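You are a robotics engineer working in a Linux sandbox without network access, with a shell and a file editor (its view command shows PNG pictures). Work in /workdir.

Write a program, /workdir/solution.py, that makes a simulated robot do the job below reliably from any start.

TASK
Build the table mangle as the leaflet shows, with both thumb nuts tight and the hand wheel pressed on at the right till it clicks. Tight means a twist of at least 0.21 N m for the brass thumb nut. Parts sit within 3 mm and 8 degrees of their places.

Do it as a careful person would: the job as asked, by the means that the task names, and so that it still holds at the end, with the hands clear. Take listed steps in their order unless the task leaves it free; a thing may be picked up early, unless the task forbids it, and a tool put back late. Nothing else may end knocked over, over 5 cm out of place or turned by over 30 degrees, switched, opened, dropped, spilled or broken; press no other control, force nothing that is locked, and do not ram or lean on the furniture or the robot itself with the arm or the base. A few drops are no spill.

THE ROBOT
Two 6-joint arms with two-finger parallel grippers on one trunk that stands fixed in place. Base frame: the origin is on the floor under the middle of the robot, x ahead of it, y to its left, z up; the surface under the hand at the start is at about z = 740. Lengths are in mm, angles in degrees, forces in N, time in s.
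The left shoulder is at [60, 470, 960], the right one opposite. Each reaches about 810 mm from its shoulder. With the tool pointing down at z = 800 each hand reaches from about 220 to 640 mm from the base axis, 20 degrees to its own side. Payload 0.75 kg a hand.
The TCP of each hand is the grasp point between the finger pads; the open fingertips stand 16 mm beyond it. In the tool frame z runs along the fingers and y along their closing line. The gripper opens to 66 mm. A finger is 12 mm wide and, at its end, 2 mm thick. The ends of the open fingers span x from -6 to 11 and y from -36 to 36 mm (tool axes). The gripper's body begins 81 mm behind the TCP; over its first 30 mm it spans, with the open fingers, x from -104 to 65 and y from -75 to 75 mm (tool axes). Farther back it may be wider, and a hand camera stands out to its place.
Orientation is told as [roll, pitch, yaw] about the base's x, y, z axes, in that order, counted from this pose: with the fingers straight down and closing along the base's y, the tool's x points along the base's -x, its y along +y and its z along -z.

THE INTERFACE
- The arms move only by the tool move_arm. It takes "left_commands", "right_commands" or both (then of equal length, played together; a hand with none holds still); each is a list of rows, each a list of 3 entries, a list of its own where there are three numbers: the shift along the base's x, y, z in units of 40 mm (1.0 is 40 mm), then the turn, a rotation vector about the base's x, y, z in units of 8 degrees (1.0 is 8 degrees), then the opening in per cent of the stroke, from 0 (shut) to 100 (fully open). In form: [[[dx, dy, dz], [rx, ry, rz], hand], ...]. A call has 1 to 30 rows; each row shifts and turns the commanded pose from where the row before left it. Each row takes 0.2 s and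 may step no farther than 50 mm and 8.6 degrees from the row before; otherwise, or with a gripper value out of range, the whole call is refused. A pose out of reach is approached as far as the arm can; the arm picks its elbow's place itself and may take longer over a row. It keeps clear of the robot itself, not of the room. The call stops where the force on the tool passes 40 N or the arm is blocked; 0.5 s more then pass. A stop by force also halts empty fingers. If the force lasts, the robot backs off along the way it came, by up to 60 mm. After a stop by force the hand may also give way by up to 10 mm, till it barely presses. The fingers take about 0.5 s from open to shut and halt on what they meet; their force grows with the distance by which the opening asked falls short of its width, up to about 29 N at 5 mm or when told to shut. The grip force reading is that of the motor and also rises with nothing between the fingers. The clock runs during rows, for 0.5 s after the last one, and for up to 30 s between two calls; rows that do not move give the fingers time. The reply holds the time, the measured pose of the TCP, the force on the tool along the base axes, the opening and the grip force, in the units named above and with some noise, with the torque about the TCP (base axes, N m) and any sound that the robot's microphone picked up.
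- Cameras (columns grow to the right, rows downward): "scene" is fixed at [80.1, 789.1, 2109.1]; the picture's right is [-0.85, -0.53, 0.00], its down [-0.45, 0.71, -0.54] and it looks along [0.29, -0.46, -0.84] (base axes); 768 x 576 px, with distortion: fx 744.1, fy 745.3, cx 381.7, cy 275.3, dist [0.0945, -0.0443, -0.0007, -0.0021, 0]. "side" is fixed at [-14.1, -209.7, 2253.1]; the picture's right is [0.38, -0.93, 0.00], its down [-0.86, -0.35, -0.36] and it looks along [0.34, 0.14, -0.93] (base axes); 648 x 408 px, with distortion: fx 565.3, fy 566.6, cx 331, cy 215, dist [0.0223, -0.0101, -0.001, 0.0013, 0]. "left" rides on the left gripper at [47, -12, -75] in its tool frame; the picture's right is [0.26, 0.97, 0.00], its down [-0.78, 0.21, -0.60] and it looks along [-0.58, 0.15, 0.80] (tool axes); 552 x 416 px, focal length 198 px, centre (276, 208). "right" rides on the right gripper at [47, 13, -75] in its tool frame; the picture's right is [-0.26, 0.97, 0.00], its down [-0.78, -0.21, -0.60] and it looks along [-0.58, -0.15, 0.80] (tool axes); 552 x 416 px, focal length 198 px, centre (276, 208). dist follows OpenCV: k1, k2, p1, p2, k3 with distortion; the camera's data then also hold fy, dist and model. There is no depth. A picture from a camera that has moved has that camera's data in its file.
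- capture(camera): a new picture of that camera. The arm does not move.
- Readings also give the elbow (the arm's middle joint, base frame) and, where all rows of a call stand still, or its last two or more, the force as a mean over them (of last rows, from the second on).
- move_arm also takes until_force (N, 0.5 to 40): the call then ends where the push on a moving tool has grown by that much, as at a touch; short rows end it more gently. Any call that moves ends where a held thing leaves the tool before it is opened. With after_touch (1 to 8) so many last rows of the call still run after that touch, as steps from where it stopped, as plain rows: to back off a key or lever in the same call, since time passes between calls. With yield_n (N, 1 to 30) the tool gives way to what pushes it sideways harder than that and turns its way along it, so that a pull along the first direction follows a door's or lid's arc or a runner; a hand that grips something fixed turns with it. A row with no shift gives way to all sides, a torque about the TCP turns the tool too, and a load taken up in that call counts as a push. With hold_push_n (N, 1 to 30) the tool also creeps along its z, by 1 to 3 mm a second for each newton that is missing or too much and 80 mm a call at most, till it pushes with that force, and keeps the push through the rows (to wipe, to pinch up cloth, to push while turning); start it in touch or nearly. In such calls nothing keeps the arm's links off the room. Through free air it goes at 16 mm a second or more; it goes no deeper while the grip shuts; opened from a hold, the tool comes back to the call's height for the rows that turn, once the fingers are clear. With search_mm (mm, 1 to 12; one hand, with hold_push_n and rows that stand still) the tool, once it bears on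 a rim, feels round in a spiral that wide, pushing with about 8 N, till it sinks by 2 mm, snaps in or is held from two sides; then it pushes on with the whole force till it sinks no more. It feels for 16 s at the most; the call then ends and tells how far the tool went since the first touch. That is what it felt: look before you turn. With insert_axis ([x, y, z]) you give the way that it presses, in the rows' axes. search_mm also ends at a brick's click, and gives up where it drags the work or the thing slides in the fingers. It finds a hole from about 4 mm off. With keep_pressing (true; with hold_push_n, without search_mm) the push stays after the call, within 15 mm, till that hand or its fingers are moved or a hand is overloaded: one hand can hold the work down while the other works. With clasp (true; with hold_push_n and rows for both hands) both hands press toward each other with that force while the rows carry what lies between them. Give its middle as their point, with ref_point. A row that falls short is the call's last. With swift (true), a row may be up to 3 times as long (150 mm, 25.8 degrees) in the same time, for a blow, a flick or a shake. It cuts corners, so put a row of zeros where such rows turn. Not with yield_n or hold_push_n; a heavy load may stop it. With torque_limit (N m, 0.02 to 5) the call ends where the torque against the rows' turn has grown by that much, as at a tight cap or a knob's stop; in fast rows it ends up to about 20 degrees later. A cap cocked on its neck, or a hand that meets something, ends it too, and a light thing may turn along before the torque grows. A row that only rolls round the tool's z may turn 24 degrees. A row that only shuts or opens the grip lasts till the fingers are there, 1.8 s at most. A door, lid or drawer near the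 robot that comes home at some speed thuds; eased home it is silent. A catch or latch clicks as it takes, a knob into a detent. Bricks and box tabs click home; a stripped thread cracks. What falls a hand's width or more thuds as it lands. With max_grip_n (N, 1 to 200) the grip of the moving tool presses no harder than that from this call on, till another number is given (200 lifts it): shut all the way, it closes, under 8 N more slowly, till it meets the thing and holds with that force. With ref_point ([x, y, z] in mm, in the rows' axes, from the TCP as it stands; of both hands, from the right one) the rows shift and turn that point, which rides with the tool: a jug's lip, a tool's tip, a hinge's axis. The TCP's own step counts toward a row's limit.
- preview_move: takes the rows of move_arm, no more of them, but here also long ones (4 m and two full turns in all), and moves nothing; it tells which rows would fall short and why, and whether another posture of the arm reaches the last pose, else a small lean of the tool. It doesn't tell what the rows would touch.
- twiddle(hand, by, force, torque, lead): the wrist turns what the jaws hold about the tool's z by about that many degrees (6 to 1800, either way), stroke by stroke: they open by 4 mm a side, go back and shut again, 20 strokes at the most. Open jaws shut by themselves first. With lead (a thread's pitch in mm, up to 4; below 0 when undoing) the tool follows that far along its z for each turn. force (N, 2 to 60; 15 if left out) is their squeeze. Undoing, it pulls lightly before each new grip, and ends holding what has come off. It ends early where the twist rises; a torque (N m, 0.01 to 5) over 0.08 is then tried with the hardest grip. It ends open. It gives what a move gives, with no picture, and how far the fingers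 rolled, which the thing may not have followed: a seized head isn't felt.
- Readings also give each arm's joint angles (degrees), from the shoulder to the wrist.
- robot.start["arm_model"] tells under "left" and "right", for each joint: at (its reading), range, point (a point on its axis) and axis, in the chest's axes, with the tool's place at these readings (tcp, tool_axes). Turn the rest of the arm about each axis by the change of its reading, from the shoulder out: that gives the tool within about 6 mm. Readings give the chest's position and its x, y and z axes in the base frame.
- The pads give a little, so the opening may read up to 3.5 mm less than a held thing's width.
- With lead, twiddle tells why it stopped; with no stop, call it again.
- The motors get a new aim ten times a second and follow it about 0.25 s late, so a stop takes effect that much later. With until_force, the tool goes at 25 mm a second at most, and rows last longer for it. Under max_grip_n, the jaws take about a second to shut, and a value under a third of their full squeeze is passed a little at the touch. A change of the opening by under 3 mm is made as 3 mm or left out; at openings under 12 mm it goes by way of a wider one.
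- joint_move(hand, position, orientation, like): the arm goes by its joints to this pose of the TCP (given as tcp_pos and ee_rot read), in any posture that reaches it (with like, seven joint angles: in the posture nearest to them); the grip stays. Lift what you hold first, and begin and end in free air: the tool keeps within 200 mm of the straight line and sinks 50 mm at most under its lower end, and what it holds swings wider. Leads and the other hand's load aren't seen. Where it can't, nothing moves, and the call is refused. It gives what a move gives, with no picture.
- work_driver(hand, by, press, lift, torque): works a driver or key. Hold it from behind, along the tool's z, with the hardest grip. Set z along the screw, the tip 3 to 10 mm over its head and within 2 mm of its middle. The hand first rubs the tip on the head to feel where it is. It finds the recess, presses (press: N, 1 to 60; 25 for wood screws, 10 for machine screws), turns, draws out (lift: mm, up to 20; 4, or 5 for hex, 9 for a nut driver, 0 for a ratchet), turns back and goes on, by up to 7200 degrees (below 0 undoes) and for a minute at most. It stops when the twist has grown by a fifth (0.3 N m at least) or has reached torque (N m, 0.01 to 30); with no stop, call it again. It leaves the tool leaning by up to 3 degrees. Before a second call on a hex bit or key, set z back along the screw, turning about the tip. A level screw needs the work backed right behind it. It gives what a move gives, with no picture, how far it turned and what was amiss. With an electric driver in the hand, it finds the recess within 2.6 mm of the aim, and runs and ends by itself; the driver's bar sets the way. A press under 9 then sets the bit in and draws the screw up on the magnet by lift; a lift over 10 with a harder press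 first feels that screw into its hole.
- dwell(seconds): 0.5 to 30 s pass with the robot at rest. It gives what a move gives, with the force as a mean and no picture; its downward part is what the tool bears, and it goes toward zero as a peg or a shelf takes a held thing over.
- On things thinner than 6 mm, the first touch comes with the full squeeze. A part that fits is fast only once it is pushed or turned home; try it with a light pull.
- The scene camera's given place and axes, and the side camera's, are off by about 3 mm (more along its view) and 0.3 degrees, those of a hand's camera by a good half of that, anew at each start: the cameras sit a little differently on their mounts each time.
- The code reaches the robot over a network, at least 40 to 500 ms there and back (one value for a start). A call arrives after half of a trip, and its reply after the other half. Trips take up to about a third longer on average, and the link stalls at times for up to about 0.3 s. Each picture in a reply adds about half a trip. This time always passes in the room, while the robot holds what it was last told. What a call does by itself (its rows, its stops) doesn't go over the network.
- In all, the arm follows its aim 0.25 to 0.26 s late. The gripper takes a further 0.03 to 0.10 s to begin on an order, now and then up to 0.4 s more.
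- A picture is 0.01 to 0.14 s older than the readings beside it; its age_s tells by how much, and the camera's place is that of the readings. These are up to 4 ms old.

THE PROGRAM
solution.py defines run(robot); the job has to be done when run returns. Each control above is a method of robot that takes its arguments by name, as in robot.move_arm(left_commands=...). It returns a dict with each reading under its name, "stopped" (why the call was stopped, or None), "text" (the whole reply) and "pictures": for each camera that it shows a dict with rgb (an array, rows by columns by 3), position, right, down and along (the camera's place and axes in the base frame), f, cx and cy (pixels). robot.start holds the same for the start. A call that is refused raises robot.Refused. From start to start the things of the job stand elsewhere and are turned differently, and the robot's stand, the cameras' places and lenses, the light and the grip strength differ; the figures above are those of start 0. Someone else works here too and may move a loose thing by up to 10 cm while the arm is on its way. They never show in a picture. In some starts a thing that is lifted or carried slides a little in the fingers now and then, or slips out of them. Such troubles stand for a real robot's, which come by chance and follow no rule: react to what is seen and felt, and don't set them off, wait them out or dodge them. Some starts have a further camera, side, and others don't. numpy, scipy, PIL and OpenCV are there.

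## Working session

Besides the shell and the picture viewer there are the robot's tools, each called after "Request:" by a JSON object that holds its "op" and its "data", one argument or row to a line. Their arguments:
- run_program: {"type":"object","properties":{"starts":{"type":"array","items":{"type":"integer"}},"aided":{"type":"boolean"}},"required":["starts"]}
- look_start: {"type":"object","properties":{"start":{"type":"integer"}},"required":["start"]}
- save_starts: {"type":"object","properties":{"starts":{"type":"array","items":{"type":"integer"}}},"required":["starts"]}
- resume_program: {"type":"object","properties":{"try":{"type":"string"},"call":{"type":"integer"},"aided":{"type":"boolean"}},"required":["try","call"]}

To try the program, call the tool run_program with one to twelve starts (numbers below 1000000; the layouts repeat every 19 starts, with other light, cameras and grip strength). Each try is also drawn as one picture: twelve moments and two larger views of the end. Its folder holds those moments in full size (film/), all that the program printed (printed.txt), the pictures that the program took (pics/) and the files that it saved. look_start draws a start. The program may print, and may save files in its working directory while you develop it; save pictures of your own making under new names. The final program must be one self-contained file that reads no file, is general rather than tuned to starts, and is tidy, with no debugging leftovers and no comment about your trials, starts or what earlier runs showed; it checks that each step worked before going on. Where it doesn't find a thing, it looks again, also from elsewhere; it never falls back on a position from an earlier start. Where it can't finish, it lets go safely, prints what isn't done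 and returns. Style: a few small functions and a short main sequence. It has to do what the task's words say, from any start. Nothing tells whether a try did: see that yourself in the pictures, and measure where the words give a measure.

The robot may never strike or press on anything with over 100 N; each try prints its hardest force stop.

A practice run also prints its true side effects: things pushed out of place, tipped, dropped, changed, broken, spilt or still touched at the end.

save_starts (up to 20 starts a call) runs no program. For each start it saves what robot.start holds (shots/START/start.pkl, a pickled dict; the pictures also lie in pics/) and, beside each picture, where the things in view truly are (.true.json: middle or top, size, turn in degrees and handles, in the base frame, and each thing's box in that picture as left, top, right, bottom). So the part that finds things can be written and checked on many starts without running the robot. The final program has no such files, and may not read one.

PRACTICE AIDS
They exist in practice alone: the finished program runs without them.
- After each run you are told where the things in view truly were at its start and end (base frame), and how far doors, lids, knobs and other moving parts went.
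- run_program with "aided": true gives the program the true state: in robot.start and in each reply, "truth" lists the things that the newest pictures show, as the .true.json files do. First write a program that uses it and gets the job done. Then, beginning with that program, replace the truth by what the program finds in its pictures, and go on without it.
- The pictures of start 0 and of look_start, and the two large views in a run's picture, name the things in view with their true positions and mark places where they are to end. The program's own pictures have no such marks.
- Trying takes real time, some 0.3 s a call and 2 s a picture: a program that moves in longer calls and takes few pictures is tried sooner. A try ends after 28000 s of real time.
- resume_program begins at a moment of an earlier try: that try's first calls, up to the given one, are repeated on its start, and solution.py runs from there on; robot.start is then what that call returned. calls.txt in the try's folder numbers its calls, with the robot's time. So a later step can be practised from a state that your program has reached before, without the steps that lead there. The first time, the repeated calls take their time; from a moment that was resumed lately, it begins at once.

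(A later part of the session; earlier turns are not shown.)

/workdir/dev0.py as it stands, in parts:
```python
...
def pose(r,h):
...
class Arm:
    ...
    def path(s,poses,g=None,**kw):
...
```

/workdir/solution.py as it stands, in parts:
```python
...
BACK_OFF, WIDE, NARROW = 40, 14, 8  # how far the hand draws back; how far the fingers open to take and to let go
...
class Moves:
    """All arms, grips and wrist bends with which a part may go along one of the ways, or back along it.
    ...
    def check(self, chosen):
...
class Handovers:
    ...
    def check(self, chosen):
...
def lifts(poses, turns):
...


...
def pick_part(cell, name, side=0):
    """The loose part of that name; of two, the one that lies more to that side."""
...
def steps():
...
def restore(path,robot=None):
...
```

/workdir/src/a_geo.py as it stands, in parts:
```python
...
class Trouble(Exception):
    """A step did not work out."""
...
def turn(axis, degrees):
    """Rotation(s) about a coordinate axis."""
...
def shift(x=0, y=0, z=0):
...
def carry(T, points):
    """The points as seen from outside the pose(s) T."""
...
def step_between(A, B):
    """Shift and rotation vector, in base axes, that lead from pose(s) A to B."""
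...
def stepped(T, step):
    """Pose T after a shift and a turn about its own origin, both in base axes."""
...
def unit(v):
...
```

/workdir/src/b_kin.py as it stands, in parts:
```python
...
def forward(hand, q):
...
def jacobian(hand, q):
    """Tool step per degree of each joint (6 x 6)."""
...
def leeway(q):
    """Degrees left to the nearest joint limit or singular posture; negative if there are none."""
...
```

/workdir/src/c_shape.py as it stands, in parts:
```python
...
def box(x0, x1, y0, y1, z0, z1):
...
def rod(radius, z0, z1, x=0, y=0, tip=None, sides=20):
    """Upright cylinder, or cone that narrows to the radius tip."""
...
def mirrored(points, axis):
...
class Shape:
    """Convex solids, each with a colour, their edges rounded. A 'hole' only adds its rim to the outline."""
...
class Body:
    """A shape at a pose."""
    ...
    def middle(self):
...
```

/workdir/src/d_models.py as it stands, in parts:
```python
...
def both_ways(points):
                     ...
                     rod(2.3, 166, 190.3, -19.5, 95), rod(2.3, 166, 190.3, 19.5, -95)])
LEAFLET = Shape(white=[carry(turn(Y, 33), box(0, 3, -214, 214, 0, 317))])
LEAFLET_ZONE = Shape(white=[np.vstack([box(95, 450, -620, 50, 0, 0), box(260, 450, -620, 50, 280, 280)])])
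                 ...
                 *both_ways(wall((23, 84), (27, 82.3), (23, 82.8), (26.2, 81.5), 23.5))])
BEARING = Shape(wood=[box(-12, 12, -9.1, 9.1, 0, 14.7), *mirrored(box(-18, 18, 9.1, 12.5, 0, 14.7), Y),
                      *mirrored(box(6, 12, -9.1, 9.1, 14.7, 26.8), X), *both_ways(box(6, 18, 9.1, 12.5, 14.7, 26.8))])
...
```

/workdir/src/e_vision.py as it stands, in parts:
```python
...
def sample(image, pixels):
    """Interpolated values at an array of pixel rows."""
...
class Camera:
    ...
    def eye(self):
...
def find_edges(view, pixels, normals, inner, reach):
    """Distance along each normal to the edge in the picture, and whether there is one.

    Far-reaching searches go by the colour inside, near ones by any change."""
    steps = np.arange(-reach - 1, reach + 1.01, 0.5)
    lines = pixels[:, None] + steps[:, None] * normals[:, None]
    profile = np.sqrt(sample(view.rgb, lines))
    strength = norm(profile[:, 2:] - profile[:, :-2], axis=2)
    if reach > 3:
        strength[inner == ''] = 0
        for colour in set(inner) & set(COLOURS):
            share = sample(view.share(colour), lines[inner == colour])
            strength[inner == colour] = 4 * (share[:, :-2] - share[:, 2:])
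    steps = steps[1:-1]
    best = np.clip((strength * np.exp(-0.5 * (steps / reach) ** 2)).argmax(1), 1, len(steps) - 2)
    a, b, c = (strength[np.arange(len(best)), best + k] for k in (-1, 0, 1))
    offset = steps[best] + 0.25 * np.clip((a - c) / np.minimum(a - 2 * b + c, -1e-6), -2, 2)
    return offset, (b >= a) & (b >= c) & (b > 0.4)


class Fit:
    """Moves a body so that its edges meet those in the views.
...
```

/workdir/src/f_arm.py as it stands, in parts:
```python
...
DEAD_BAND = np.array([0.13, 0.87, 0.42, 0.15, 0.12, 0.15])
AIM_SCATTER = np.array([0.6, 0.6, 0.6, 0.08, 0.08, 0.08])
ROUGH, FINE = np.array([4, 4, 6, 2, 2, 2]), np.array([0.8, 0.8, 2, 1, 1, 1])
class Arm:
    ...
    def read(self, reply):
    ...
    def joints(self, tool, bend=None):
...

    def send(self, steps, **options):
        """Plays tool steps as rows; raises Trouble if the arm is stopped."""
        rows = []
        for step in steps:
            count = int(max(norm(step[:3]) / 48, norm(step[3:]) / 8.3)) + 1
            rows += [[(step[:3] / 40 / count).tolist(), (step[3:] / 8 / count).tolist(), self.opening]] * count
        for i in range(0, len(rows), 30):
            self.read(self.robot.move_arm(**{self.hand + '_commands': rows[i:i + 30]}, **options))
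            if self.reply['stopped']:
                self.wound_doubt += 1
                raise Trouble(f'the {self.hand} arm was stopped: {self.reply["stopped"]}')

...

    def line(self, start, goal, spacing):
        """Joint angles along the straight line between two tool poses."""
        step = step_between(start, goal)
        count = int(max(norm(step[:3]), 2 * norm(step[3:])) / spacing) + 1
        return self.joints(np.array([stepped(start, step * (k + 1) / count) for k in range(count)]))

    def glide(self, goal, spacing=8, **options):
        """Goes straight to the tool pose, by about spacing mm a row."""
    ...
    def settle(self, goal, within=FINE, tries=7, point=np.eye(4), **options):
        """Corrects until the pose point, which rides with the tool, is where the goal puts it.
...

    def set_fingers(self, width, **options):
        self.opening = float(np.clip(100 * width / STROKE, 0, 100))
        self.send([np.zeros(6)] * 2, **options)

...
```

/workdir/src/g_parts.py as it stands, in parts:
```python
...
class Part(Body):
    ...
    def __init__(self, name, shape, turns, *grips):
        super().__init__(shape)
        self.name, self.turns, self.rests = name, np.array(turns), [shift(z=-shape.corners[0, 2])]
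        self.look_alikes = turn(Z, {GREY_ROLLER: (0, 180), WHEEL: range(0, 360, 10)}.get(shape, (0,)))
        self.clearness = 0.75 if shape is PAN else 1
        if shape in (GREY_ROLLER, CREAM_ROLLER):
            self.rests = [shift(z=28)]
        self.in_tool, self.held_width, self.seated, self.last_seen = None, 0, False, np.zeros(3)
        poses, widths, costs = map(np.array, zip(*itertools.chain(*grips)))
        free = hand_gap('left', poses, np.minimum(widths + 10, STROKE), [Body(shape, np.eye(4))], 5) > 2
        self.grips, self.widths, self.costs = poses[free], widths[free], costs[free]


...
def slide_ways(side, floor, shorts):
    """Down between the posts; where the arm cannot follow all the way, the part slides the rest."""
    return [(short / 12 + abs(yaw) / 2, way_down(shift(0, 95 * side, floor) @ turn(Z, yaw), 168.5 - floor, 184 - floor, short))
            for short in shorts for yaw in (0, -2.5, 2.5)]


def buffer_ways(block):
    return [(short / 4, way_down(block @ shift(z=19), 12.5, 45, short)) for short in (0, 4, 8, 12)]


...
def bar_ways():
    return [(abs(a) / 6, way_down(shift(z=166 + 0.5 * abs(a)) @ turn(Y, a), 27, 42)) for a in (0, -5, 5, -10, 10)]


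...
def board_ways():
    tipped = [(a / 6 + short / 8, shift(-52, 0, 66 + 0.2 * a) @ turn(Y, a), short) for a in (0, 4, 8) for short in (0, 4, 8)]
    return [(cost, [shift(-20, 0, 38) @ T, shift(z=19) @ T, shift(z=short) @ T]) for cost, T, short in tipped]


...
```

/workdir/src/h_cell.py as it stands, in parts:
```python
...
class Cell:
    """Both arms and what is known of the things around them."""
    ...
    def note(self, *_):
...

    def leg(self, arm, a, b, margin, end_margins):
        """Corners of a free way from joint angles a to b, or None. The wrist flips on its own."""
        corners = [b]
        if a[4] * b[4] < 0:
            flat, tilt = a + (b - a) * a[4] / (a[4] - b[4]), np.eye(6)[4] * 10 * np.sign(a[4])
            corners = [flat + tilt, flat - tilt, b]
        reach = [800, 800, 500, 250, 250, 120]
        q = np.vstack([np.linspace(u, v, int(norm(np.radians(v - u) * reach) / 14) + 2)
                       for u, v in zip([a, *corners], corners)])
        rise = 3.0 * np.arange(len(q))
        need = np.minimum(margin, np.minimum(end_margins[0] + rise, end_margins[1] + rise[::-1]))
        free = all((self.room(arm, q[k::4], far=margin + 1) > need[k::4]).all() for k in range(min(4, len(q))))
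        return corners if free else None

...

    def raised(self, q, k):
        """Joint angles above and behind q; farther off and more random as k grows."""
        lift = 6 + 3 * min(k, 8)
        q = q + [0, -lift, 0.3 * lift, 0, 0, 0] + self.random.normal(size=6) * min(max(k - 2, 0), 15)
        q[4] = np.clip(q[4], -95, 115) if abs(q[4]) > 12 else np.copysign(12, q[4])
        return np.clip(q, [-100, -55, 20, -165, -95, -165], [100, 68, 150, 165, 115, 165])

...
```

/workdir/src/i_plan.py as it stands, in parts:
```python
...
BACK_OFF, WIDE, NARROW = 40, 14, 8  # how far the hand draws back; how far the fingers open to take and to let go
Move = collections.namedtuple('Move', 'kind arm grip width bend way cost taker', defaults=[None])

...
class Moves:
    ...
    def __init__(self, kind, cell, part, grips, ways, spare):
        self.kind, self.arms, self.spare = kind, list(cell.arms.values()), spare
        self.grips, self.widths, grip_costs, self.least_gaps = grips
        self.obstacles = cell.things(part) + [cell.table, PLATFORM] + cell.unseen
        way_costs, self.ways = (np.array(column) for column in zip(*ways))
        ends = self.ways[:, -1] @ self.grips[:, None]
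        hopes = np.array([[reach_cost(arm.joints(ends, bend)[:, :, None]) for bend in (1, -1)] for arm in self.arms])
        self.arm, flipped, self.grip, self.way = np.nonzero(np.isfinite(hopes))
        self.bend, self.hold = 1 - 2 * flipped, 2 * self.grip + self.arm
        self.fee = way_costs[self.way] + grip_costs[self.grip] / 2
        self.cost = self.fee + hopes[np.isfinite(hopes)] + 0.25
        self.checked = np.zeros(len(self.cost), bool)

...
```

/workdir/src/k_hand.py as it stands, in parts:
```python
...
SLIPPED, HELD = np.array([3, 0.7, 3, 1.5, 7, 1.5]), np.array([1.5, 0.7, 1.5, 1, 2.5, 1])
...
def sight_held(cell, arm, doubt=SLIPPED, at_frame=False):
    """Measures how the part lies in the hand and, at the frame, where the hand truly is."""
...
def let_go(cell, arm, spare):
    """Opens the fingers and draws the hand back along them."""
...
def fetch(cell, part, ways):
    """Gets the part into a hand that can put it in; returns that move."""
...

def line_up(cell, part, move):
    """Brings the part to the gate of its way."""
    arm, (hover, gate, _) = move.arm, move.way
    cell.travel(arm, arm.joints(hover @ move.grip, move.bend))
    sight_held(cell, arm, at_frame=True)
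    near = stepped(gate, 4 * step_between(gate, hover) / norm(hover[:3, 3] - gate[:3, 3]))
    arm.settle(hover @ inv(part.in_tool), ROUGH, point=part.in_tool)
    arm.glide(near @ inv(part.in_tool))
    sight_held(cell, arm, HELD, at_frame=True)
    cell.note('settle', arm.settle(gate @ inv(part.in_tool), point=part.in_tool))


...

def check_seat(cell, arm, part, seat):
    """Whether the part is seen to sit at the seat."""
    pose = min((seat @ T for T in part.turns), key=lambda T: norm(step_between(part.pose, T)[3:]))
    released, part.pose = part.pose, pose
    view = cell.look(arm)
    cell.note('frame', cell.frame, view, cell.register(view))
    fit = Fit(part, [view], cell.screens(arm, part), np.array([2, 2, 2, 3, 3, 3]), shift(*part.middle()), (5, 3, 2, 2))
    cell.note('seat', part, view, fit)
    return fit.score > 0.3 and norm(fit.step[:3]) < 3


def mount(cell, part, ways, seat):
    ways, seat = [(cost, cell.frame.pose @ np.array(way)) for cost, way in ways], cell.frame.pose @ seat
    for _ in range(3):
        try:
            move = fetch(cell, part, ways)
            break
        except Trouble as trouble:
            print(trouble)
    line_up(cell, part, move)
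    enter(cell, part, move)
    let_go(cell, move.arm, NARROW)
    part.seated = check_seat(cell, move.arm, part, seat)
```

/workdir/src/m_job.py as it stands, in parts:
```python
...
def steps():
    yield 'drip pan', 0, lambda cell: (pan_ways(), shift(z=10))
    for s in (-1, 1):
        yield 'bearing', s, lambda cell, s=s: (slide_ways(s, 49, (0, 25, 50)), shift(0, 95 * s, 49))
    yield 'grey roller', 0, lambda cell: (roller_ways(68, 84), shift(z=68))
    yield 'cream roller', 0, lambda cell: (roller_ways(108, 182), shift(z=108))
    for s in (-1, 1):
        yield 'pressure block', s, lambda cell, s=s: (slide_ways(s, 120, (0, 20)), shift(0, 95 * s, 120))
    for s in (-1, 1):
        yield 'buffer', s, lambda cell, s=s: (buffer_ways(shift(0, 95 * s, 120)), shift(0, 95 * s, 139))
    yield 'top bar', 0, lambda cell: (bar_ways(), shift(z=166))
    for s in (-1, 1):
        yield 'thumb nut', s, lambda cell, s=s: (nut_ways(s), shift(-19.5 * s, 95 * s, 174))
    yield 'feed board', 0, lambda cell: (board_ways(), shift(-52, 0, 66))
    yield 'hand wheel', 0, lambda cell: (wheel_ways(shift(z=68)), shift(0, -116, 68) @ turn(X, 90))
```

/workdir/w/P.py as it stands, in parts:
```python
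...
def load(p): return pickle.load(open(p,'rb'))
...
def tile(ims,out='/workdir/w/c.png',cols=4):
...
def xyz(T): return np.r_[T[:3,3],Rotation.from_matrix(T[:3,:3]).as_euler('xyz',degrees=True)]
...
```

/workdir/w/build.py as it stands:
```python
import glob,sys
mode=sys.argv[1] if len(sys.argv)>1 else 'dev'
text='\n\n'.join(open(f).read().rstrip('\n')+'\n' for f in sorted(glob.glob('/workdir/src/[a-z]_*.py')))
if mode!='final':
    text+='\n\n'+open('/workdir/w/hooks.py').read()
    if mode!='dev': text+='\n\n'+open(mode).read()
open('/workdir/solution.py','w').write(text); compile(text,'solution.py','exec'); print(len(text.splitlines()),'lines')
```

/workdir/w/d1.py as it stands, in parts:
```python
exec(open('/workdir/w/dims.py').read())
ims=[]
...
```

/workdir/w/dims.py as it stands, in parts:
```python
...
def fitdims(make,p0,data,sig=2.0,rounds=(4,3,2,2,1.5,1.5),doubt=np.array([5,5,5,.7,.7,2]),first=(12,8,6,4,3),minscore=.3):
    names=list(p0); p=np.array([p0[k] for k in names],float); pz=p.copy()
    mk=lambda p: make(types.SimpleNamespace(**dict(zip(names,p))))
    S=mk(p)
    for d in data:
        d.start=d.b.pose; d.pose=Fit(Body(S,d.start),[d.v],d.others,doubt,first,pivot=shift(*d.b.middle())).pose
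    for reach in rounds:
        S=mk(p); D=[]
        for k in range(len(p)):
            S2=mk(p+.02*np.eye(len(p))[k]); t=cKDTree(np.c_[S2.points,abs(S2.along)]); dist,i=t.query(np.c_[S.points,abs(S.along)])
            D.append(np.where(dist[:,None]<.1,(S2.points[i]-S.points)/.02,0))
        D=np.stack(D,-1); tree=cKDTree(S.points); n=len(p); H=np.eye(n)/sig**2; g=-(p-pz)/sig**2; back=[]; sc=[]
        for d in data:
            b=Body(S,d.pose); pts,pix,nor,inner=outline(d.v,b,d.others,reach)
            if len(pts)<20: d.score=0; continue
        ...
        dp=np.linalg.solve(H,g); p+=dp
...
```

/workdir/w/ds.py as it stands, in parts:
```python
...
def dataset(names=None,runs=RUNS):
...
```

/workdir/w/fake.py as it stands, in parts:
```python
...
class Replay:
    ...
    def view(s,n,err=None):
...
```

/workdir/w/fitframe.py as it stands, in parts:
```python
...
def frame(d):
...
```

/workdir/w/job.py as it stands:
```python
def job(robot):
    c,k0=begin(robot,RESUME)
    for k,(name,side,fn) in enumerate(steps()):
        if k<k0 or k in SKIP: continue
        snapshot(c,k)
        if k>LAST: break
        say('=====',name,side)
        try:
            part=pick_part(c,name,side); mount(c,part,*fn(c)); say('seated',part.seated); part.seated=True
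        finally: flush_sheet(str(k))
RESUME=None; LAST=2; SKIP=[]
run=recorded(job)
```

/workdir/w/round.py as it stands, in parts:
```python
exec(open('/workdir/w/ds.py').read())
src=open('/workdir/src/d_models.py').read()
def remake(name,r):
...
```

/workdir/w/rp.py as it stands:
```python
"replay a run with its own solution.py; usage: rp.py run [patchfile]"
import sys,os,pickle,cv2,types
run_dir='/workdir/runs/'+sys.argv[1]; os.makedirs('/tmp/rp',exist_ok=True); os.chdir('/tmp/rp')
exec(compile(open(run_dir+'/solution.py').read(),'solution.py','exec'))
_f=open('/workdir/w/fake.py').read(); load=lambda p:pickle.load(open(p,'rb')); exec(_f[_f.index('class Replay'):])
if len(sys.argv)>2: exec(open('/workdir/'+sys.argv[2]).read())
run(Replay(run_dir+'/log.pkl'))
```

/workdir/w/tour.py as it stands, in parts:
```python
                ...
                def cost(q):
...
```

```bash
cd /workdir && python - <<'EOF'
p='src/e_vision.py'; s=open(p).read()
s=s.replace('''    profile = np.sqrt(sample(view.rgb, lines))
    strength = norm(profile[:, 2:] - profile[:, :-2], axis=2)
''','''    profile = sample(view.rgb, lines)
    strength = norm(profile[:, 2:] - profile[:, :-2], axis=2) / np.sqrt(4 * profile.mean((1, 2)) + 1)[:, None]
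''')
open(p,'w').write(s)
p='w/dims.py'; s=open(p).read()
s=s.replace("Fit(Body(S,d.start),[d.v],d.others,doubt,first,pivot=shift(*d.b.middle()))","Fit(Body(S,d.start),[d.v],d.others,doubt,shift(*d.b.middle()),first)")
open(p,'w').write(s)
EOF
cat > w/refit.py <<'EOF'
exec(open('/workdir/w/dims.py').read())
D=list(dataset({'frame','wooden bearing','pressure block','rubber buffer','brass thumb nut','top bar','feed board'}))
def by(tag): return [d for d in D if d.tag==tag]
dd=np.array([.9,.9,.7,.3,.3,1.]); kw=dict(doubt=dd,first=(4,3,2),rounds=(2,2,1.5,1.5),sig=1)
for r in (.5,1,1.5):
    print('r',r)
    fitdims(lambda p:Shape(r,wood=[box(-p.a,p.a,-p.b,p.b,0,p.h),*mirrored(box(-p.A,p.A,p.b,p.B,0,p.h),Y),*mirrored(box(p.n,p.a,-p.b,p.b,p.h,p.H),X),*both_ways(box(p.n,p.A,p.b,p.B,p.h,p.H))]),dict(a=12,b=9.1,A=18,B=12.5,h=14.7,H=26.8,n=6),by('wooden bearing'),**kw)
    fitdims(lambda p:Shape(r,black=[box(-p.a,p.a,-p.b,p.b,0,p.H),*mirrored(box(-p.A,p.A,p.b,p.B,p.h,p.H),Y)],steel=[rod(p.r,p.H,25.5),rod(p.r,25.5,p.T,tip=2.6)]),dict(a=12,b=9.2,A=18,B=12.5,h=5.4,H=18.8,r=3.65,T=28.8),by('pressure block'),**kw)
    fitdims(lambda p:Shape(r,red=[rod(p.R,0,p.H)],hole=[rod(p.r,0,p.H)]),dict(R=10.8,H=24,r=4.3),by('rubber buffer'),**kw)
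    fitdims(lambda p:Shape(r,brass=[rod(p.a,0,p.h),rod(p.R,p.h,p.H)],hole=[rod(p.r,0,p.H)]),dict(a=7.5,h=6.2,R=13.1,H=17,r=2.8),by('brass thumb nut'),**kw)
    fitdims(lambda p:Shape(r,green=[box(-p.a,p.a,-p.b,p.b,0,p.h),box(-p.c,p.c,-p.d,p.d,p.h,p.H)],hole=[rod(p.r,0,p.h,-p.x,p.y),rod(p.r,0,p.h,p.x,-p.y)]),dict(a=28,b=112,h=7.7,c=7,d=45,H=25.5,r=3.4,x=19.5,y=95),by('top bar'),**kw)
    fitdims(lambda p:Shape(r,wood=[box(-p.a,p.a,-p.b,p.b,0,p.h)],hole=mirrored(rod(p.r,0,p.h,0,p.y),Y)),dict(a=20.8,b=110,h=11.5,r=4.35,y=95),by('feed board'),**kw)
F=by('frame')[::2]
for d in F: d.b=d.frame; d.others=d.bodies
for r in (0,1,1.5,2):
    print('r',r)
    fitdims(lambda p:Shape(r,green=[box(-p.x0,p.x1,-p.L,p.L,p.z0,p.z1),*mirrored(box(-p.o,p.o,p.y0,p.y1,p.z1,p.f),Y),*mirrored(box(-p.br,-p.o,p.y0,p.y1,p.z1,p.bz),Y),*both_ways(box(p.i,p.o,p.y0,p.y1,p.f,p.T))],steel=[*mirrored(rod(p.pr,p.bz,p.pz,-p.px,95,2.5),Y),rod(p.sr,p.T,p.sz,-p.sx,95),rod(p.sr,p.T,p.sz,p.sx,-95)]),
      dict(x0=69.5,x1=48.6,L=124.5,z0=2,z1=10,o=26,i=13,y0=87.6,y1=102.6,f=49,br=63.2,bz=66,T=166,pr=3.4,pz=83,px=52,sr=2.3,sz=190.3,sx=19.5),F,**kw)
EOF
time python w/refit.py 2>&1 | sed 's/±0\.[0-9]*//g'
```

```text
r 0.5
score 0.71 17 a=11.84 b=8.84 A=17.74 B=12.36 h=14.64 H=26.46 n=5.82
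score 0.67 17 a=11.81 b=8.88 A=17.83 B=12.48 h=5.81 H=19.25 r=3.90 T=28.71
score 0.78 19 R=10.91 H=24.54 r=4.51
score 0.61 17 a=7.37 h=6.40 R=13.06 H=17.59 r=2.96
score 0.74 11 a=28.03 b=111.82 h=7.86 c=7.17 d=46.28 H=24.85 r=3.64 x=19.43 y=94.79
score 0.8 10 a=20.91 b=110.26 h=11.56 r=4.68 y=95.18
r 1
score 0.71 18 a=11.95 b=8.75 A=17.83 B=12.46 h=14.81 H=26.66 n=5.71
score 0.66 18 a=11.90 b=8.81 A=17.93 B=12.53 h=5.76 H=19.50 r=3.85 T=28.90
score 0.75 19 R=10.94 H=24.82 r=4.50
score 0.61 17 a=7.58 h=6.23 R=13.11 H=17.69 r=2.97
score 0.73 10 a=28.08 b=111.82 h=8.11 c=7.29 d=45.98 H=24.95 r=3.64 x=19.38 y=94.61
score 0.81 10 a=21.03 b=110.31 h=11.79 r=4.66 y=95.10
r 1.5
score 0.68 18 a=12.09 b=8.68 A=17.90 B=12.58 h=14.93 H=26.88 n=5.59
score 0.67 18 a=11.98 b=8.75 A=18.00 B=12.62 h=5.71 H=19.68 r=3.80 T=29.05
score 0.76 19 R=10.96 H=25.07 r=4.49
score 0.65 17 a=7.64 h=6.15 R=13.20 H=17.84 r=2.98
score 0.74 11 a=28.16 b=111.89 h=8.37 c=7.44 d=45.87 H=25.22 r=3.65 x=19.37 y=94.57
score 0.77 9 a=21.16 b=110.29 h=12.06 r=4.64 y=95.00
r 0
score 0.74 34 x0=69.58 x1=48.66 L=124.46 z0=2.06 z1=10.32 o=26.04 i=12.94 y0=87.63 y1=102.55 f=49.12 br=63.40 bz=66.25 T=166.13 pr=3.30 pz=83.23 px=51.92 sr=2.18 sz=190.29 sx=19.49
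r 1
score 0.74 34 x0=69.65 x1=49.05 L=124.54 z0=1.59 z1=10.44 o=26.28 i=12.69 y0=87.37 y1=102.77 f=49.41 br=63.61 bz=66.51 T=166.24 pr=3.69 pz=83.61 px=52.00 sr=2.31 sz=190.49 sx=19.49
r 1.5
score 0.74 34 x0=69.68 x1=49.28 L=124.60 z0=1.28 z1=10.42 o=26.40 i=12.56 y0=87.24 y1=102.89 f=49.52 br=63.72 bz=66.63 T=166.27 pr=3.78 pz=83.77 px=52.07 sr=2.34 sz=190.64 sx=19.53
r 2
score 0.74 34 x0=69.71 x1=49.51 L=124.65 z0=1.05 z1=10.43 o=26.52 i=12.44 y0=87.10 y1=102.98 f=49.62 br=63.82 bz=66.76 T=166.34 pr=3.83 pz=83.90 px=52.09 sr=2.35 sz=190.72 sx=19.56
real	0m46.124s
user	0m45.135s
sys	0m1.030s
```

```bash
cd /workdir && python - <<'EOF'
import re
def sub(p,a,b):
    s=open(p).read(); assert a in s,(p,a); open(p,'w').write(s.replace(a,b))
def between(p,a,b,new):
    s=open(p).read(); i=s.index(a); j=s.index(b,i) if b else len(s); open(p,'w').write(s[:i]+new+s[j:])
p='src/d_models.py'
between(p,'FRAME = ','LEAFLET = ','''FRAME = Shape(1.5, green=[box(-69.7, 49.3, -124.6, 124.6, 1.3, 10.4), *mirrored(box(-26.4, 26.4, 87.2, 102.9, 10.4, 49.5), Y),
                          *mirrored(box(-63.7, -26.4, 87.2, 102.9, 10.4, 66.6), Y),
                          *both_ways(box(12.6, 26.4, 87.2, 102.9, 49.5, 166.3))],
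              steel=[*mirrored(rod(3.8, 66.6, 83.8, -52, 95, 2.5), Y),
                     rod(2.35, 166.3, 190.6, -19.5, 95), rod(2.35, 166.3, 190.6, 19.5, -95)])
''')
between(p,'BEARING = ','GREY_ROLLER','''BEARING = Shape(1, wood=[box(-11.9, 11.9, -8.75, 8.75, 0, 14.8), *mirrored(box(-17.8, 17.8, 8.75, 12.45, 0, 14.8), Y),
                         *mirrored(box(5.7, 11.9, -8.75, 8.75, 14.8, 26.7), X),
                         *both_ways(box(5.7, 17.8, 8.75, 12.45, 14.8, 26.7))])
''')
between(p,'BLOCK = ','RIM = ','''BLOCK = Shape(1, black=[box(-11.9, 11.9, -8.8, 8.8, 0, 19.4), *mirrored(box(-17.9, 17.9, 8.8, 12.5, 5.7, 19.4), Y)],
              steel=[rod(3.85, 19.4, 25.5), rod(3.85, 25.5, 28.9, tip=2.6)])
BUFFER = Shape(0.5, red=[rod(10.9, 0, 24.4)], hole=[rod(4.5, 0, 24.4)])
BAR = Shape(1, green=[box(-28.1, 28.1, -111.9, 111.9, 0, 8.1), box(-7.3, 7.3, -46, 46, 8.1, 25)],
            hole=[rod(3.6, 0, 8.1, -19.5, 95), rod(3.6, 0, 8.1, 19.5, -95)])
NUT = Shape(1, brass=[rod(7.6, 0, 6.2), rod(13.1, 6.2, 17.5)], hole=[rod(3, 0, 17.5)])
BOARD = Shape(1, wood=[box(-21, 21, -110.2, 110.2, 0, 11.8)], hole=mirrored(rod(4.6, 0, 11.8, 0, 95), Y))
''')
p='src/f_arm.py'
sub(p,'''AIM_SCATTER =''','''SAG = np.array([0, 0.115, 0.06, 0.16, 0.07, 0])  # of each joint, for each mm that a degree of it lifts the tool
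LONGEST_SWING = np.array([45, 30, 45, 70, 55, 100])
AIM_SCATTER =''')
between(p,'    def send(','    def line(','''    def sag(self, q):
        return SAG * jacobian(self.hand, q)[2]

    def call(self, control, **arguments):
        """Works a control of the robot; raises Trouble if it is refused or the arm is stopped."""
        try:
            self.read(getattr(self.robot, control)(**arguments))
        except self.robot.Refused as refusal:
            raise Trouble(f'the {self.hand} arm refused a move: {refusal}')
        if self.reply['stopped']:
            self.wound, self.wound_doubt = -self.sag(self.q), np.ones(6)
            raise Trouble(f'the {self.hand} arm was stopped: {self.reply["stopped"]}')

    def send(self, steps, **options):
        """Plays tool steps as rows."""
        rows = []
        for step in steps:
            count = int(max(norm(step[:3]) / 48, norm(step[3:]) / 8.3)) + 1
            rows += [[(step[:3] / 40 / count).tolist(), (step[3:] / 8 / count).tolist(), self.opening]] * count
        for i in range(0, len(rows), 30):
            self.call('move_arm', **{self.hand + '_commands': rows[i:i + 30]}, **options)

    def drive(self, path, learn=True, **options):
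        """Goes through the joint angles of the path, one row each."""
        scatter = np.minimum(np.linalg.pinv(jacobian(self.hand, path[-1])) ** 2 @ AIM_SCATTER ** 2, 0.5)
        aims, start, wound = [self.q + self.wound], self.q, np.clip(self.wound, -self.band, self.band)
        for before, q in zip([start, *path], path):
            asked = abs(q - before) > 0.3 * np.sqrt(scatter) / len(path)
            wound = np.where(asked, np.sign(q - before) * self.band, wound * 0.5 ** (1 / len(path)))
            aims.append(q + wound)
        poses = forward(self.hand, aims + np.linspace(self.sag(start), self.sag(path[-1]), len(aims)))
        self.wound_doubt += (0.02 * abs(path[-1] - start).max()) ** 2 + (0.1 * (wound - self.wound)) ** 2
        self.send(step_between(poses[:-1], poses[1:]), **options)
        self.wound = aims[-1] - self.q
        if learn:
            moved = self.q - start if len(path) == 1 else np.where(asked, wound, 0)
            slid, miss = abs(moved) > 0.04, np.where(asked, path[-1] - self.q, 0)
            self.wound_doubt += np.where(slid, 0, miss ** 2)
            gain = self.wound_doubt / (self.wound_doubt + scatter)
            stuck = miss + 0.5 * np.sign(miss) * np.sqrt(scatter + self.wound_doubt)
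            self.wound -= gain * np.where(slid, self.wound - np.sign(moved) * self.band, stuck)
            self.wound_doubt *= np.where(slid, 1 - gain, 1)

    def sweep(self, corners):
        """Goes along straight lines in joint space."""
        for a, b in zip([self.q, *corners], corners):
            for q in np.linspace(a, b, int((abs(b - a) / LONGEST_SWING).max()) + 2)[1:]:
                q[4] = np.copysign(max(abs(q[4]), 5), q[4])
                lead = 0.7 * self.band * np.clip(q - self.q, -1, 1)
                aim = q + lead + self.sag(q)
                tool = forward(self.hand, aim)
                angles = Rotation.from_matrix((tool @ turn(Y, 180))[:3, :3]).as_euler('xyz', degrees=True)
                self.call('joint_move', hand=self.hand, position=tool[:3, 3].tolist(), orientation=angles.tolist(),
                          like=np.insert(aim, 2, 0).tolist())
                self.wound, self.wound_doubt = q + lead - self.q, np.full(6, 0.06)
                if abs(q - self.q).max() > 12:
                    raise Trouble(f'the {self.hand} arm did not get where it was sent')

''')
sub(p,'''    def set_fingers(''','''    def force(self):
        return np.array(self.reply[self.hand + '_ft_force'])

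    def set_fingers(''')
p='src/h_cell.py'
between(p,'    def leg(','    def raised(','''    def is_free(self, arm, a, b, margin):
        """Whether the arm keeps its distance on the straight way between two rows of joint angles."""
        q = np.linspace(a, b, int(norm(np.radians(b - a) * [800, 800, 500, 250, 250, 120]) / 14) + 4)
        need = min(margin, self.room(arm, q[[0, -1]], far=margin + 3).min() - 2)
        return all((self.room(arm, q[k::4], far=margin + 1) > need).all() for k in range(4))

    def way_out(self, arm, q, margin):
        """Joint angles at which the arm has more room, the tool having gone straight there from q."""
        tool, start = arm.tool(q), self.room(arm, q[None], far=margin)[0]
        if start >= margin:
            return q
        usual = np.array([[0, 0, 1], -tool[:3, 2]])
        directions = unit(np.vstack([usual, usual.mean(0) + 0.5 * self.random.normal(size=(30, 3))]))
        tools = np.tile(tool, (len(directions), 17, 1, 1))
        tools[..., :3, 3] += directions[:, None] * np.arange(0, 170, 10)[:, None]
        ways = arm.joints(tools, q[4])
        room = self.room(arm, np.nan_to_num(ways).reshape(-1, 6), far=margin).reshape(len(ways), -1)
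        fine = (room > start - 1) & (leeway(ways) > min(leeway(q) - 1, 2))
        merit = room - np.cumsum(np.where(fine, 0.1 + 1 / np.maximum(room, 1), np.inf), axis=1)
        return ways[np.unravel_index(merit.argmax(), merit.shape)]

    def corners(self, arm, start, goal, margin):
        """The corners of a free way between two rows of joint angles."""
        outs, ins = [start], [goal]
        if self.is_free(arm, start, goal, margin):
            return ins
        for k in range(60):
            for known, end in ((outs, start), (ins, goal)):
                q = self.raised(end, k)
                if self.room(arm, q[None], far=margin)[0] >= margin and self.is_free(arm, end, q, margin):
                    known.append(q)
                    if self.is_free(arm, outs[-1], ins[-1], margin):
                        return outs[1:][-1:] + ins[1:][-1:] + [goal]
        raise Trouble(f'no free way for the {arm.hand} arm')

    def travel(self, arm, goal, margin=20):
        """Takes the arm to the joint angles: straight out of a tight place, and straight into one."""
        arm.drift = np.eye(4)
        start, end = (self.way_out(arm, q, margin + 2) for q in (arm.q, goal))
        corners = self.corners(arm, start, end, margin)
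        if abs(start - arm.q).max() > 0.1:
            arm.glide(arm.tool(start), 14)
        arm.sweep(corners)
        if abs(end - goal).max() > 0.1:
            arm.glide(arm.tool(goal), 14)

''')
p='src/i_plan.py'
sub(p,'''        self.cost = self.fee + hopes''','''        if kind == 'put':
            sight = ends[self.grip, self.way, :3, :3] @ SIGHT_LINE
            ahead = unit(self.ways[:, -1, :3, 3] - self.ways[:, -2, :3, 3])[self.way]
            self.fee += 1.2 * norm(np.cross(sight, ahead), axis=1)
        self.cost = self.fee + hopes''')
sub(p,'''Move = collections''','''SIGHT_LINE = unit(np.array([-44, 0, 81.0]))  # of a hand camera to a held part; depth along it is seen poorly
Move = collections''')
p='src/k_hand.py'
between(p,'def line_up(','def check_seat(','''def misfit(part, pose, goal, axis):
    """How far a corner of the part at the pose is off the goal at most, across the axis and along it."""
    off = carry(pose, part.shape.corners) - carry(goal, part.shape.corners)
    return norm(np.cross(off, axis), axis=1).max(), abs(off @ axis).max()


def approach(cell, arm, near, gate, axis):
    """Brings the load to the gate in small steps, so that the joints stay wound the same way."""
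    part = arm.load
    for tolerance in (0.8, 1.1, 1.5, 2):
        arm.glide(near @ inv(part.in_tool))
        for share in (0.4, 0.7, 1):
            arm.drive([arm.joints(stepped(near, share * step_between(near, gate)) @ inv(part.in_tool))])
        cell.note('approach', step_between(gate, arm.tool() @ part.in_tool))
        if misfit(part, arm.tool() @ part.in_tool, gate, axis)[0] < tolerance:
            return


def slide_in(cell, arm, end, axis, short_of=0):
    """Steps the load on toward the end, giving way sideways; returns the distance that is left."""
    part, free, stalls = arm.load, arm.force(), 0
    start = left = (end - arm.tool() @ part.in_tool)[:3, 3] @ axis
    while left > short_of + 0.5 and stalls < 2:
        here, length = arm.tool() @ part.in_tool, 3 if min(start - left, left) < 10 else 8
        spin = step_between(here, end)[3:] * min(1, length / max(left, 1))
        arm.drive([arm.joints(stepped(here, np.r_[length * axis, spin]) @ inv(part.in_tool))], learn=False)
        before, left = left, (end - arm.tool() @ part.in_tool)[:3, 3] @ axis
        push = (free - arm.force()) @ axis
        stalls = (stalls + 1 + (push > 12)) * (before - left < length / 4)
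        cell.note('slide', round(left, 1), step_between(end, arm.tool() @ part.in_tool), arm.force() - free)
    return left


def withdraw(arm, to, axis):
    """Draws the load back along the axis, as far as the pose."""
    back = (to - arm.tool() @ arm.load.in_tool)[:3, 3] @ axis
    arm.glide(shift(*back * axis) @ arm.tool(), 6, learn=False)


def insert(cell, part, move):
    """Brings the part along its way; where it catches at the gate, it tries a little to the sides."""
    arm, (hover, gate, end) = move.arm, move.way
    axis = unit(end[:3, 3] - gate[:3, 3])
    near = stepped(gate, 11 * step_between(gate, hover) / norm(hover[:3, 3] - gate[:3, 3]))
    cell.travel(arm, arm.joints(hover @ move.grip, move.bend))
    sight_held(cell, arm, at_frame=True)
    arm.settle(hover @ inv(part.in_tool), ROUGH, point=part.in_tool)
    across = unit(np.cross(axis, arm.tool()[:3, :3] @ SIGHT_LINE + [0.01, 0.02, 0]))
    for depth, side in ((0, 0), (0, 0), (-2, 0), (2, 0), (0, 2), (0, -2), (-4, 0), (4, 0)):
        aside = shift(*depth * np.cross(axis, across) + side * across)
        arm.glide(near @ inv(part.in_tool))
        sight_held(cell, arm, HELD, at_frame=True)
        approach(cell, arm, aside @ near, aside @ gate, axis)
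        if slide_in(cell, arm, end, axis) < 3:
            sight_held(cell, arm, at_frame=True)
            cell.note('misfit', np.array(misfit(part, arm.tool() @ part.in_tool, end, axis)))
            if max(misfit(part, arm.tool() @ part.in_tool, end, axis)) < 6:
                return
        withdraw(arm, near, axis)
    arm.glide(hover @ inv(part.in_tool))
    raise Trouble(f'the {part.name} does not go in')


''')
between(p,'def mount(',None,'''def mount(cell, part, ways, seat):
    ways, seat = [(cost, cell.frame.pose @ np.array(way)) for cost, way in ways], cell.frame.pose @ seat
    for _ in range(4):
        try:
            move = fetch(cell, part, ways)
            insert(cell, part, move)
            let_go(cell, move.arm, NARROW)
            part.seated = check_seat(cell, move.arm, part, seat)
            return
        except Trouble as trouble:
            print(trouble)
    raise Trouble(f'the {part.name} is not in its place')
''')
p='src/m_job.py'
s=open(p).read()
s=s.replace('slide_ways(s, 49, (0, 25, 50)), shift(0, 95 * s, 49)','slide_ways(s, 49.5, (0, 25, 50)), shift(0, 95 * s, 49.5)').replace('139))','139.5))').replace('shift(z=166))','shift(z=166.3))').replace('174))','174.4))').replace('shift(-52, 0, 66))','shift(-52, 0, 66.6))')
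open(p,'w').write(s)
p='src/g_parts.py'
sub(p,'shift(z=19), 12.5','shift(z=19.5), 12'); sub(p,'shift(z=166 + 0.5','shift(z=166.3 + 0.5'); sub(p,'shift(-52, 0, 66 + 0.2','shift(-52, 0, 66.6 + 0.2'); sub(p,'168.5 - floor, 184 - floor','168.8 - floor, 186 - floor')
EOF
sed -i 's/^RESUME=.*/RESUME=None; LAST=6; SKIP=[]/' w/job.py; python w/build.py w/job.py
```

```text
1627 lines
```

Request:
{"op": "run_program", "data": {
  "starts": [20]
}}

```text
start 20: the program ran to its end; ended at 197 s after 148 calls; force stops 0; side effects: none; picture: runs/020_start20/film.png
truly, at the start (base frame, mm): drip pan middle [412.0, -161.0, 752.0], turned -107.0 degrees; wooden bearing middle [413.0, 309.0, 753.0], turned -79.0 degrees; pressure block middle [469.0, 88.0, 754.0], turned -125.0 degrees; rubber buffer middle [412.0, 21.0, 752.0], turned -70.0 degrees; wooden bearing middle [423.0, 239.0, 753.0], turned -70.0 degrees; pressure block middle [463.0, 170.0, 754.0], turned -108.0 degrees; rubber buffer middle [471.0, -40.0, 752.0], turned -72.0 degrees; grey roller middle [694.0, 465.0, 768.0], turned -152.0 degrees; cream roller middle [612.0, 438.0, 768.0], turned 28.0 degrees; top bar middle [491.0, 451.0, 753.0], turned -91.0 degrees; feed board middle [385.0, 477.0, 746.0], turned -81.0 degrees; brass thumb nut middle [562.0, -89.0, 748.0], turned -70.0 degrees; brass thumb nut middle [502.0, -142.0, 748.0], turned -125.0 degrees; hand wheel middle [596.0, -208.0, 757.0], turned -103.0 degrees
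truly, at the end (base frame, mm): drip pan middle [591.0, 147.0, 764.0], turned -90.0 degrees; wooden bearing middle [413.0, 309.0, 753.0], turned -79.0 degrees; pressure block middle [469.0, 88.0, 754.0], turned -125.0 degrees; rubber buffer middle [412.0, 21.0, 752.0], turned -70.0 degrees; wooden bearing middle [423.0, 239.0, 753.0], turned -70.0 degrees; pressure block middle [463.0, 170.0, 754.0], turned -108.0 degrees; rubber buffer middle [471.0, -40.0, 752.0], turned -72.0 degrees; grey roller middle [694.0, 465.0, 768.0], turned -152.0 degrees; cream roller middle [612.0, 438.0, 768.0], turned 28.0 degrees; top bar middle [491.0, 451.0, 753.0], turned -91.0 degrees; feed board middle [385.0, 477.0, 746.0], turned -81.0 degrees; brass thumb nut middle [562.0, -89.0, 748.0], turned -70.0 degrees; brass thumb nut middle [502.0, -142.0, 748.0], turned -125.0 degrees; hand wheel middle [596.0, -208.0, 757.0], turned -103.0 degrees; roller rest middle [650.0, 458.0, 748.0], turned -62.0 degrees
```

```bash
cd /workdir; grep -v '^$' runs/020_start20/printed.txt | grep -v search | cut -c1-170 | sed 's/ sd \[.*//' | head -150
```

```text
[70 91s] frame [590.4 146.5 739.9   0.    0.   -0.3] 17 [array([ 0.8,  0.1,  0.1, -1.4, -0.9,  5.1, -1.2, -0.1, -0.8, -0.1,  0. ,  0. , -0.2, -1. , -0.1]), array([ 0.2,  
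[81 103s] == SNAP 0
[81 103s] ===== drip pan 0
[81 103s] take:r c1.4 w1 t54 az73v L27 z-2
[88 134s] loose drip pan right 0.60 262 [ 0.8  0.8  1.2 -0.  -0.2 -0.7]
[88 134s] settle [ 1.   2.1  2.9  0.1 -0.6 -0.7]
[89 136s] glide [-0.7 -0.2  0.2  0.3 -0.3  0. ]
[90 136s] loose drip pan right 0.51 194 [ 0.5  0.1 -0.   0.   0.   0.3]
[91 136s] settle [-0.2 -0.2  0.1 -0.2  0.1 -0.1]
[92 138s] width 2.2 1.2 33.2 [-0.1 -1.  -0.2 -0.2  0.1 -0. ]
[94 139s] held drip pan right 0.55 118 [-0.6 -1.5  1.3 -1.2  1.6 -0.4]
[94 139s] pass:r c1.1 w1 t90 az40v L38 z292 >pass:l c0.7 w1 t41 az-5v L47 z292
[97 144s] held drip pan right 0.50 106 [-0.4 -0.4 -0.6 -0.7 -0.9 -0.1]
[103 151s] loose drip pan left 0.55 136 [ 1.6 -0.4 -1.   1.1 -1.1 -1.5]
[104 152s] settle [-0.1 -0.6 -3.   0.3 -0.  -0.2]
[105 154s] glide [ 0.9  0.8  1.4 -0.4  0.2  0. ]
[106 154s] loose drip pan left 0.55 138 [-0.3 -0.3  0.3 -0.3 -0.2  0.1]
[107 155s] settle [-0.2  0.4  1.  -0.  -0.2  0.2]
[108 156s] width 2.2 1.2 33.4 [-0.4  0.4  1.4  0.1 -0.2  0.2]
[118 170s] held drip pan left 0.67 93 [-0.1  0.6  0.5 -0.1  0.4  0.4]
[118 170s] put:l c2.6 w1 t17 az-21^ L20 z18
[121 172s] held drip pan left 0.61 86 [ 0.3  0.  -3.6 -3.4  0.4 -0.3]
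[121 172s] frame  left 0.80 136 [ 0.4  0.5 -0.   0.  -0.   0.1]
[124 177s] held drip pan left 0.58 80 [ 0.  -0.2 -0.3 -0.6  0.4 -0.3]
[124 177s] frame  left 0.71 29 [-0.  -0.1 -0.   0.  -0.  -0. ]
[128 180s] approach [ 1.6 -0.7  1.8 -0.4 -0.3  0.2]
[132 184s] approach [-1.5  0.8 -0.7 -0.1  0.1 -0. ]
[136 187s] approach [-1.2  0.4 -1.1  0.   0.3  0.1]
[137 188s] slide 9.9 [ 0.6 -0.6  9.9 -0.3 -0.2 -0.2] [ 3.9 -2.8  0.4]
[138 189s] slide 6.2 [ 0.5 -0.5  6.2 -0.1 -0.1 -0.4] [ 0.5 -0.9 -0.7]
[139 190s] slide 3.0 [ 0.9 -0.6  3.  -0.  -0.1 -0.5] [-0.4 -0.3 -0.6]
[140 190s] slide 2.7 [ 2.4 -1.1  2.7 -0.1 -0.4 -0.2] [-0.4 -0.5  2.3]
[141 191s] slide 1.7 [ 2.6 -1.   1.7 -0.1  0.2  0. ] [-0.5  0.8  1.7]
[142 192s] slide 1.9 [ 5.2 -1.   1.9  0.1 -0.6 -0.2] [ 3.9 -2.2  1.3]
[143 193s] slide 1.6 [ 5.5 -1.   1.6 -0.  -0.1 -0. ] [-1.2  0.5  2.4]
[144 193s] held drip pan left 0.66 91 [ 0.1  0.3 -1.3 -0.3 -0.2 -0.1]
[144 193s] frame  left 0.59 17 [-0.  -0.   0.  -0.   0.  -0.1]
[144 193s] misfit [5.1 2.7]
[148 197s] frame  left 0.63 68 [ 0.4  0.   0.1 -0.1 -0.  -0. ]
[148 197s] seat drip pan left 0.71 111 [ 1.9 -0.  -0.9 -0.8  1.4 -0.6]
[148 197s] seated True
[148 197s] == SNAP 1
[148 197s] ===== bearing -1
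no way to bring the bearing to its place
no way to bring the bearing to its place
no way to bring the bearing to its place
no way to bring the bearing to its place
Traceback (most recent call last):
  File "solution.py", line 1572, in run
    try: body(R)
         ~~~~^^^
  File "solution.py", line 1624, in job
    part=pick_part(c,name,side); mount(c,part,*fn(c)); say('seated',part.seated); part.seated=True
                                 ~~~~~^^^^^^^^^^^^^^^
  File "solution.py", line 1523, in mount
    raise Trouble(f'the {part.name} is not in its place')
<run_path>.Trouble: the bearing is not in its place
cpu 55 calls 148
```

```bash
cd /workdir && cat > w/S.py <<'EOF'
"load dev build offline; usage: exec, then c,k=restore(path)"
import sys,os,types
os.system('cd /workdir && python w/build.py dev >/dev/null && cp solution.py /tmp/devsol.py')
exec(compile(open('/tmp/devsol.py').read(),'/tmp/devsol.py','exec'))
ROBOT=types.SimpleNamespace(n=0,t=0)
def step_of(c,k):
    name,side,fn=list(steps())[k]; ways,seat=fn(c); return pick_part(c,name,side),[(cost,c.frame.pose@np.array(w)) for cost,w in ways],c.frame.pose@seat
EOF
python - <<'EOF'
exec(open('/workdir/w/S.py').read())
c,k=restore('runs/020_start20/snap_1.pkl'); part,ways,seat=step_of(c,1)
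for p in c.parts: print(p.name,None if p.pose is None else xyz(p.pose),len(p.grips))
ways=[(cost, np.array(way) @ T) for cost, way in ways for T in part.turns]
grips = part.grips, part.widths, part.costs, np.full(len(part.grips), 1.5)
for m in (Moves('put',c,part,grips,ways,NARROW),Moves('take',c,part,grips,lifts([part.pose],part.turns),WIDE)):
    print(len(m.cost),np.sort(m.cost)[:5]); m.check(np.argsort(m.cost)[:3000]); print(np.isfinite(m.cost[m.checked]).sum(),np.sort(m.cost[m.checked])[:5])
EOF
```

```text
cream roller [ 614.7  434.7  766.8   -0.    -0.  -152.7] 752
grey roller [691.3 474.5 766.5   0.2   0.   27.6] 676
top bar [493.9 448.5 739.4  -0.   -0.   -0.8] 340
hand wheel [ 596.1 -211.9  737.6   -0.1   -0.2  -13.3] 1068
drip pan [590.4 146.5 749.9   0.    0.   -0.3] 1655
feed board [ 388.2  474.8  739.7    0.     0.  -171. ] 1099
bearing [424.  236.1 739.8   0.    0.   19.7] 720
pressure block [464.6 167.7 740.1   0.1   0.  -18.3] 480
buffer [470.6 -42.  739.   -0.1   0.  122.1] 960
thumb nut [561.5 -91.7 739.8  -0.    0.  119.4] 240
bearing [ 424.1  236.1  739.6    0.1    0.  -161. ] 720
pressure block [469.3  84.9 740.    0.    0.  144.7] 480
buffer [ 412.2   19.   739.3   -0.     0.1 -137.7] 960
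thumb nut [ 501.9 -145.   738.4   -0.     0.   133.6] 240
4806 [1. 1. 1. 1. 1.]
1628 [1.7 1.7 1.9 1.9 2. ]
1179 [0.4 0.4 0.4 0.4 0.4]
0 [inf inf inf inf inf]
```

```bash
cd /workdir && grep search runs/020_start20/printed.txt | cut -c1-120; cat > w/p_search.py <<'EOF'
_n=Cell.note
def note2(cell,kind,*a):
    if kind=='search':
        print(a[0].name,[(round(float(c),2),round(float(f.score),2),f.pose[:2,3].round().tolist()) for c,f in a[3]])
Cell.note=note2
LAST=-1
EOF
python w/rp.py 020_start20 w/p_search.py 2>&1 | cut -c1-330 | tail -17
```

```text
[81 103s] search cream roller 0.64 0.73 [ 614.7  434.7  766.8   -0.    -0.  -152.7]
[81 103s] search grey roller 0.83 0.72 [691.3 474.5 766.5   0.2   0.   27.6]
[81 103s] search top bar 0.78 0.93 [493.9 448.5 739.4  -0.   -0.   -0.8]
[81 103s] search hand wheel 0.86 0.73 [ 596.1 -211.9  737.6   -0.1   -0.2  -13.3]
[81 103s] search drip pan 0.37 0.49 [ 410.4 -163.1  738.1   -0.    -0.1  163.4]
[81 103s] search feed board 0.63 0.89 [ 388.2  474.8  739.7    0.     0.  -171. ]
[81 103s] search bearing 0.84 0.77 [424.  236.1 739.8   0.    0.   19.7]
[81 103s] search pressure block 0.86 0.75 [464.6 167.7 740.1   0.1   0.  -18.3]
[81 103s] search buffer 0.83 0.88 [470.6 -42.  739.   -0.1   0.  122.1]
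[81 103s] search thumb nut 0.83 0.83 [561.5 -91.7 739.8  -0.    0.  119.4]
[81 103s] search bearing 0.81 0.77 [ 424.1  236.1  739.6    0.1    0.  -161. ]
[81 103s] search pressure block 0.83 0.75 [469.3  84.9 740.    0.    0.  144.7]
[81 103s] search buffer 0.82 0.79 [ 412.2   19.   739.3   -0.     0.1 -137.7]
[81 103s] search thumb nut 0.7 0.82 [ 501.9 -145.   738.4   -0.     0.   133.6]
[70 91s] frame [590.4 146.5 739.9   0.    0.   -0.3] 17 [array([ 0.8,  0.1,  0.1, -1.4, -0.9,  5.1, -1.2, -0.1, -0.8, -0.1,  0. ,  0. , -0.2, -1. , -0.1]), array([ 0.2,  0.1,  0.1, -1.7,  0.5, -0.6, -0. ,  0.2,  1. , -0.3,  0.1,  0.1,  0.2,  1. ,  0.4])] [array([0.9, 8.5, 2.5, 2.4, 3. , 0.8]), array([1. , 8.5, 3.6, 1.7, 2.7, 1.1
cream roller [(0.64, 0.73, [615.0, 435.0]), (0.6, 0.73, [615.0, 435.0]), (0.5, 0.22, [410.0, -178.0])]
grey roller [(0.83, 0.72, [691.0, 475.0]), (0.74, 0.73, [691.0, 474.0])]
top bar [(0.78, 0.93, [494.0, 448.0])]
hand wheel [(0.86, 0.73, [596.0, -212.0])]
drip pan [(0.38, 0.11, [354.0, -45.0]), (0.38, 0.17, [678.0, -419.0]), (0.37, 0.49, [410.0, -163.0]), (0.35, 0.01, [763.0, 478.0])]
feed board [(0.63, 0.89, [388.0, 475.0])]
bearing [(0.84, 0.77, [424.0, 236.0]), (0.84, 0.4, [424.0, 235.0]), (0.83, 0.42, [425.0, 236.0]), (0.83, 0.78, [424.0, 236.0]), (0.8, 0.73, [415.0, 306.0]), (0.8, 0.57, [420.0, 308.0]), (0.71, 0.45, [680.0, 409.0]), (0.71, 0.39, [682.0, 416.0])]
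pressure block [(0.86, 0.52, [464.0, 168.0]), (0.86, 0.75, [465.0, 168.0]), (0.83, 0.75, [469.0, 85.0]), (0.83, 0.49, [469.0, 85.0])]
buffer [(0.83, 0.88, [471.0, -42.0]), (0.82, 0.79, [412.0, 19.0])]
thumb nut [(0.83, 0.83, [562.0, -92.0]), (0.7, 0.82, [502.0, -145.0])]
bearing [(0.81, 0.34, [427.0, 235.0]), (0.81, 0.77, [424.0, 236.0]), (0.8, 0.73, [415.0, 306.0]), (0.8, 0.57, [420.0, 308.0]), (0.71, 0.45, [680.0, 409.0]), (0.71, 0.39, [682.0, 416.0]), (0.7, 0.42, [630.0, 508.0]), (0.7, 0.44, [636.0, 508.0]), (0.68, 0.47, [617.0, 382.0]), (0.68, 0.47, [621.0, 376.0])]
pressure block [(0.83, 0.75, [469.0, 85.0]), (0.83, 0.49, [469.0, 85.0]), (0.7, 0.49, [464.0, 168.0]), (0.7, 0.76, [464.0, 168.0])]
buffer [(0.82, 0.79, [412.0, 19.0]), (0.58, 0.37, [598.0, -174.0])]
thumb nut [(0.7, 0.82, [502.0, -145.0])]
[81 103s] == SNAP 0
cpu 29 calls 81
```

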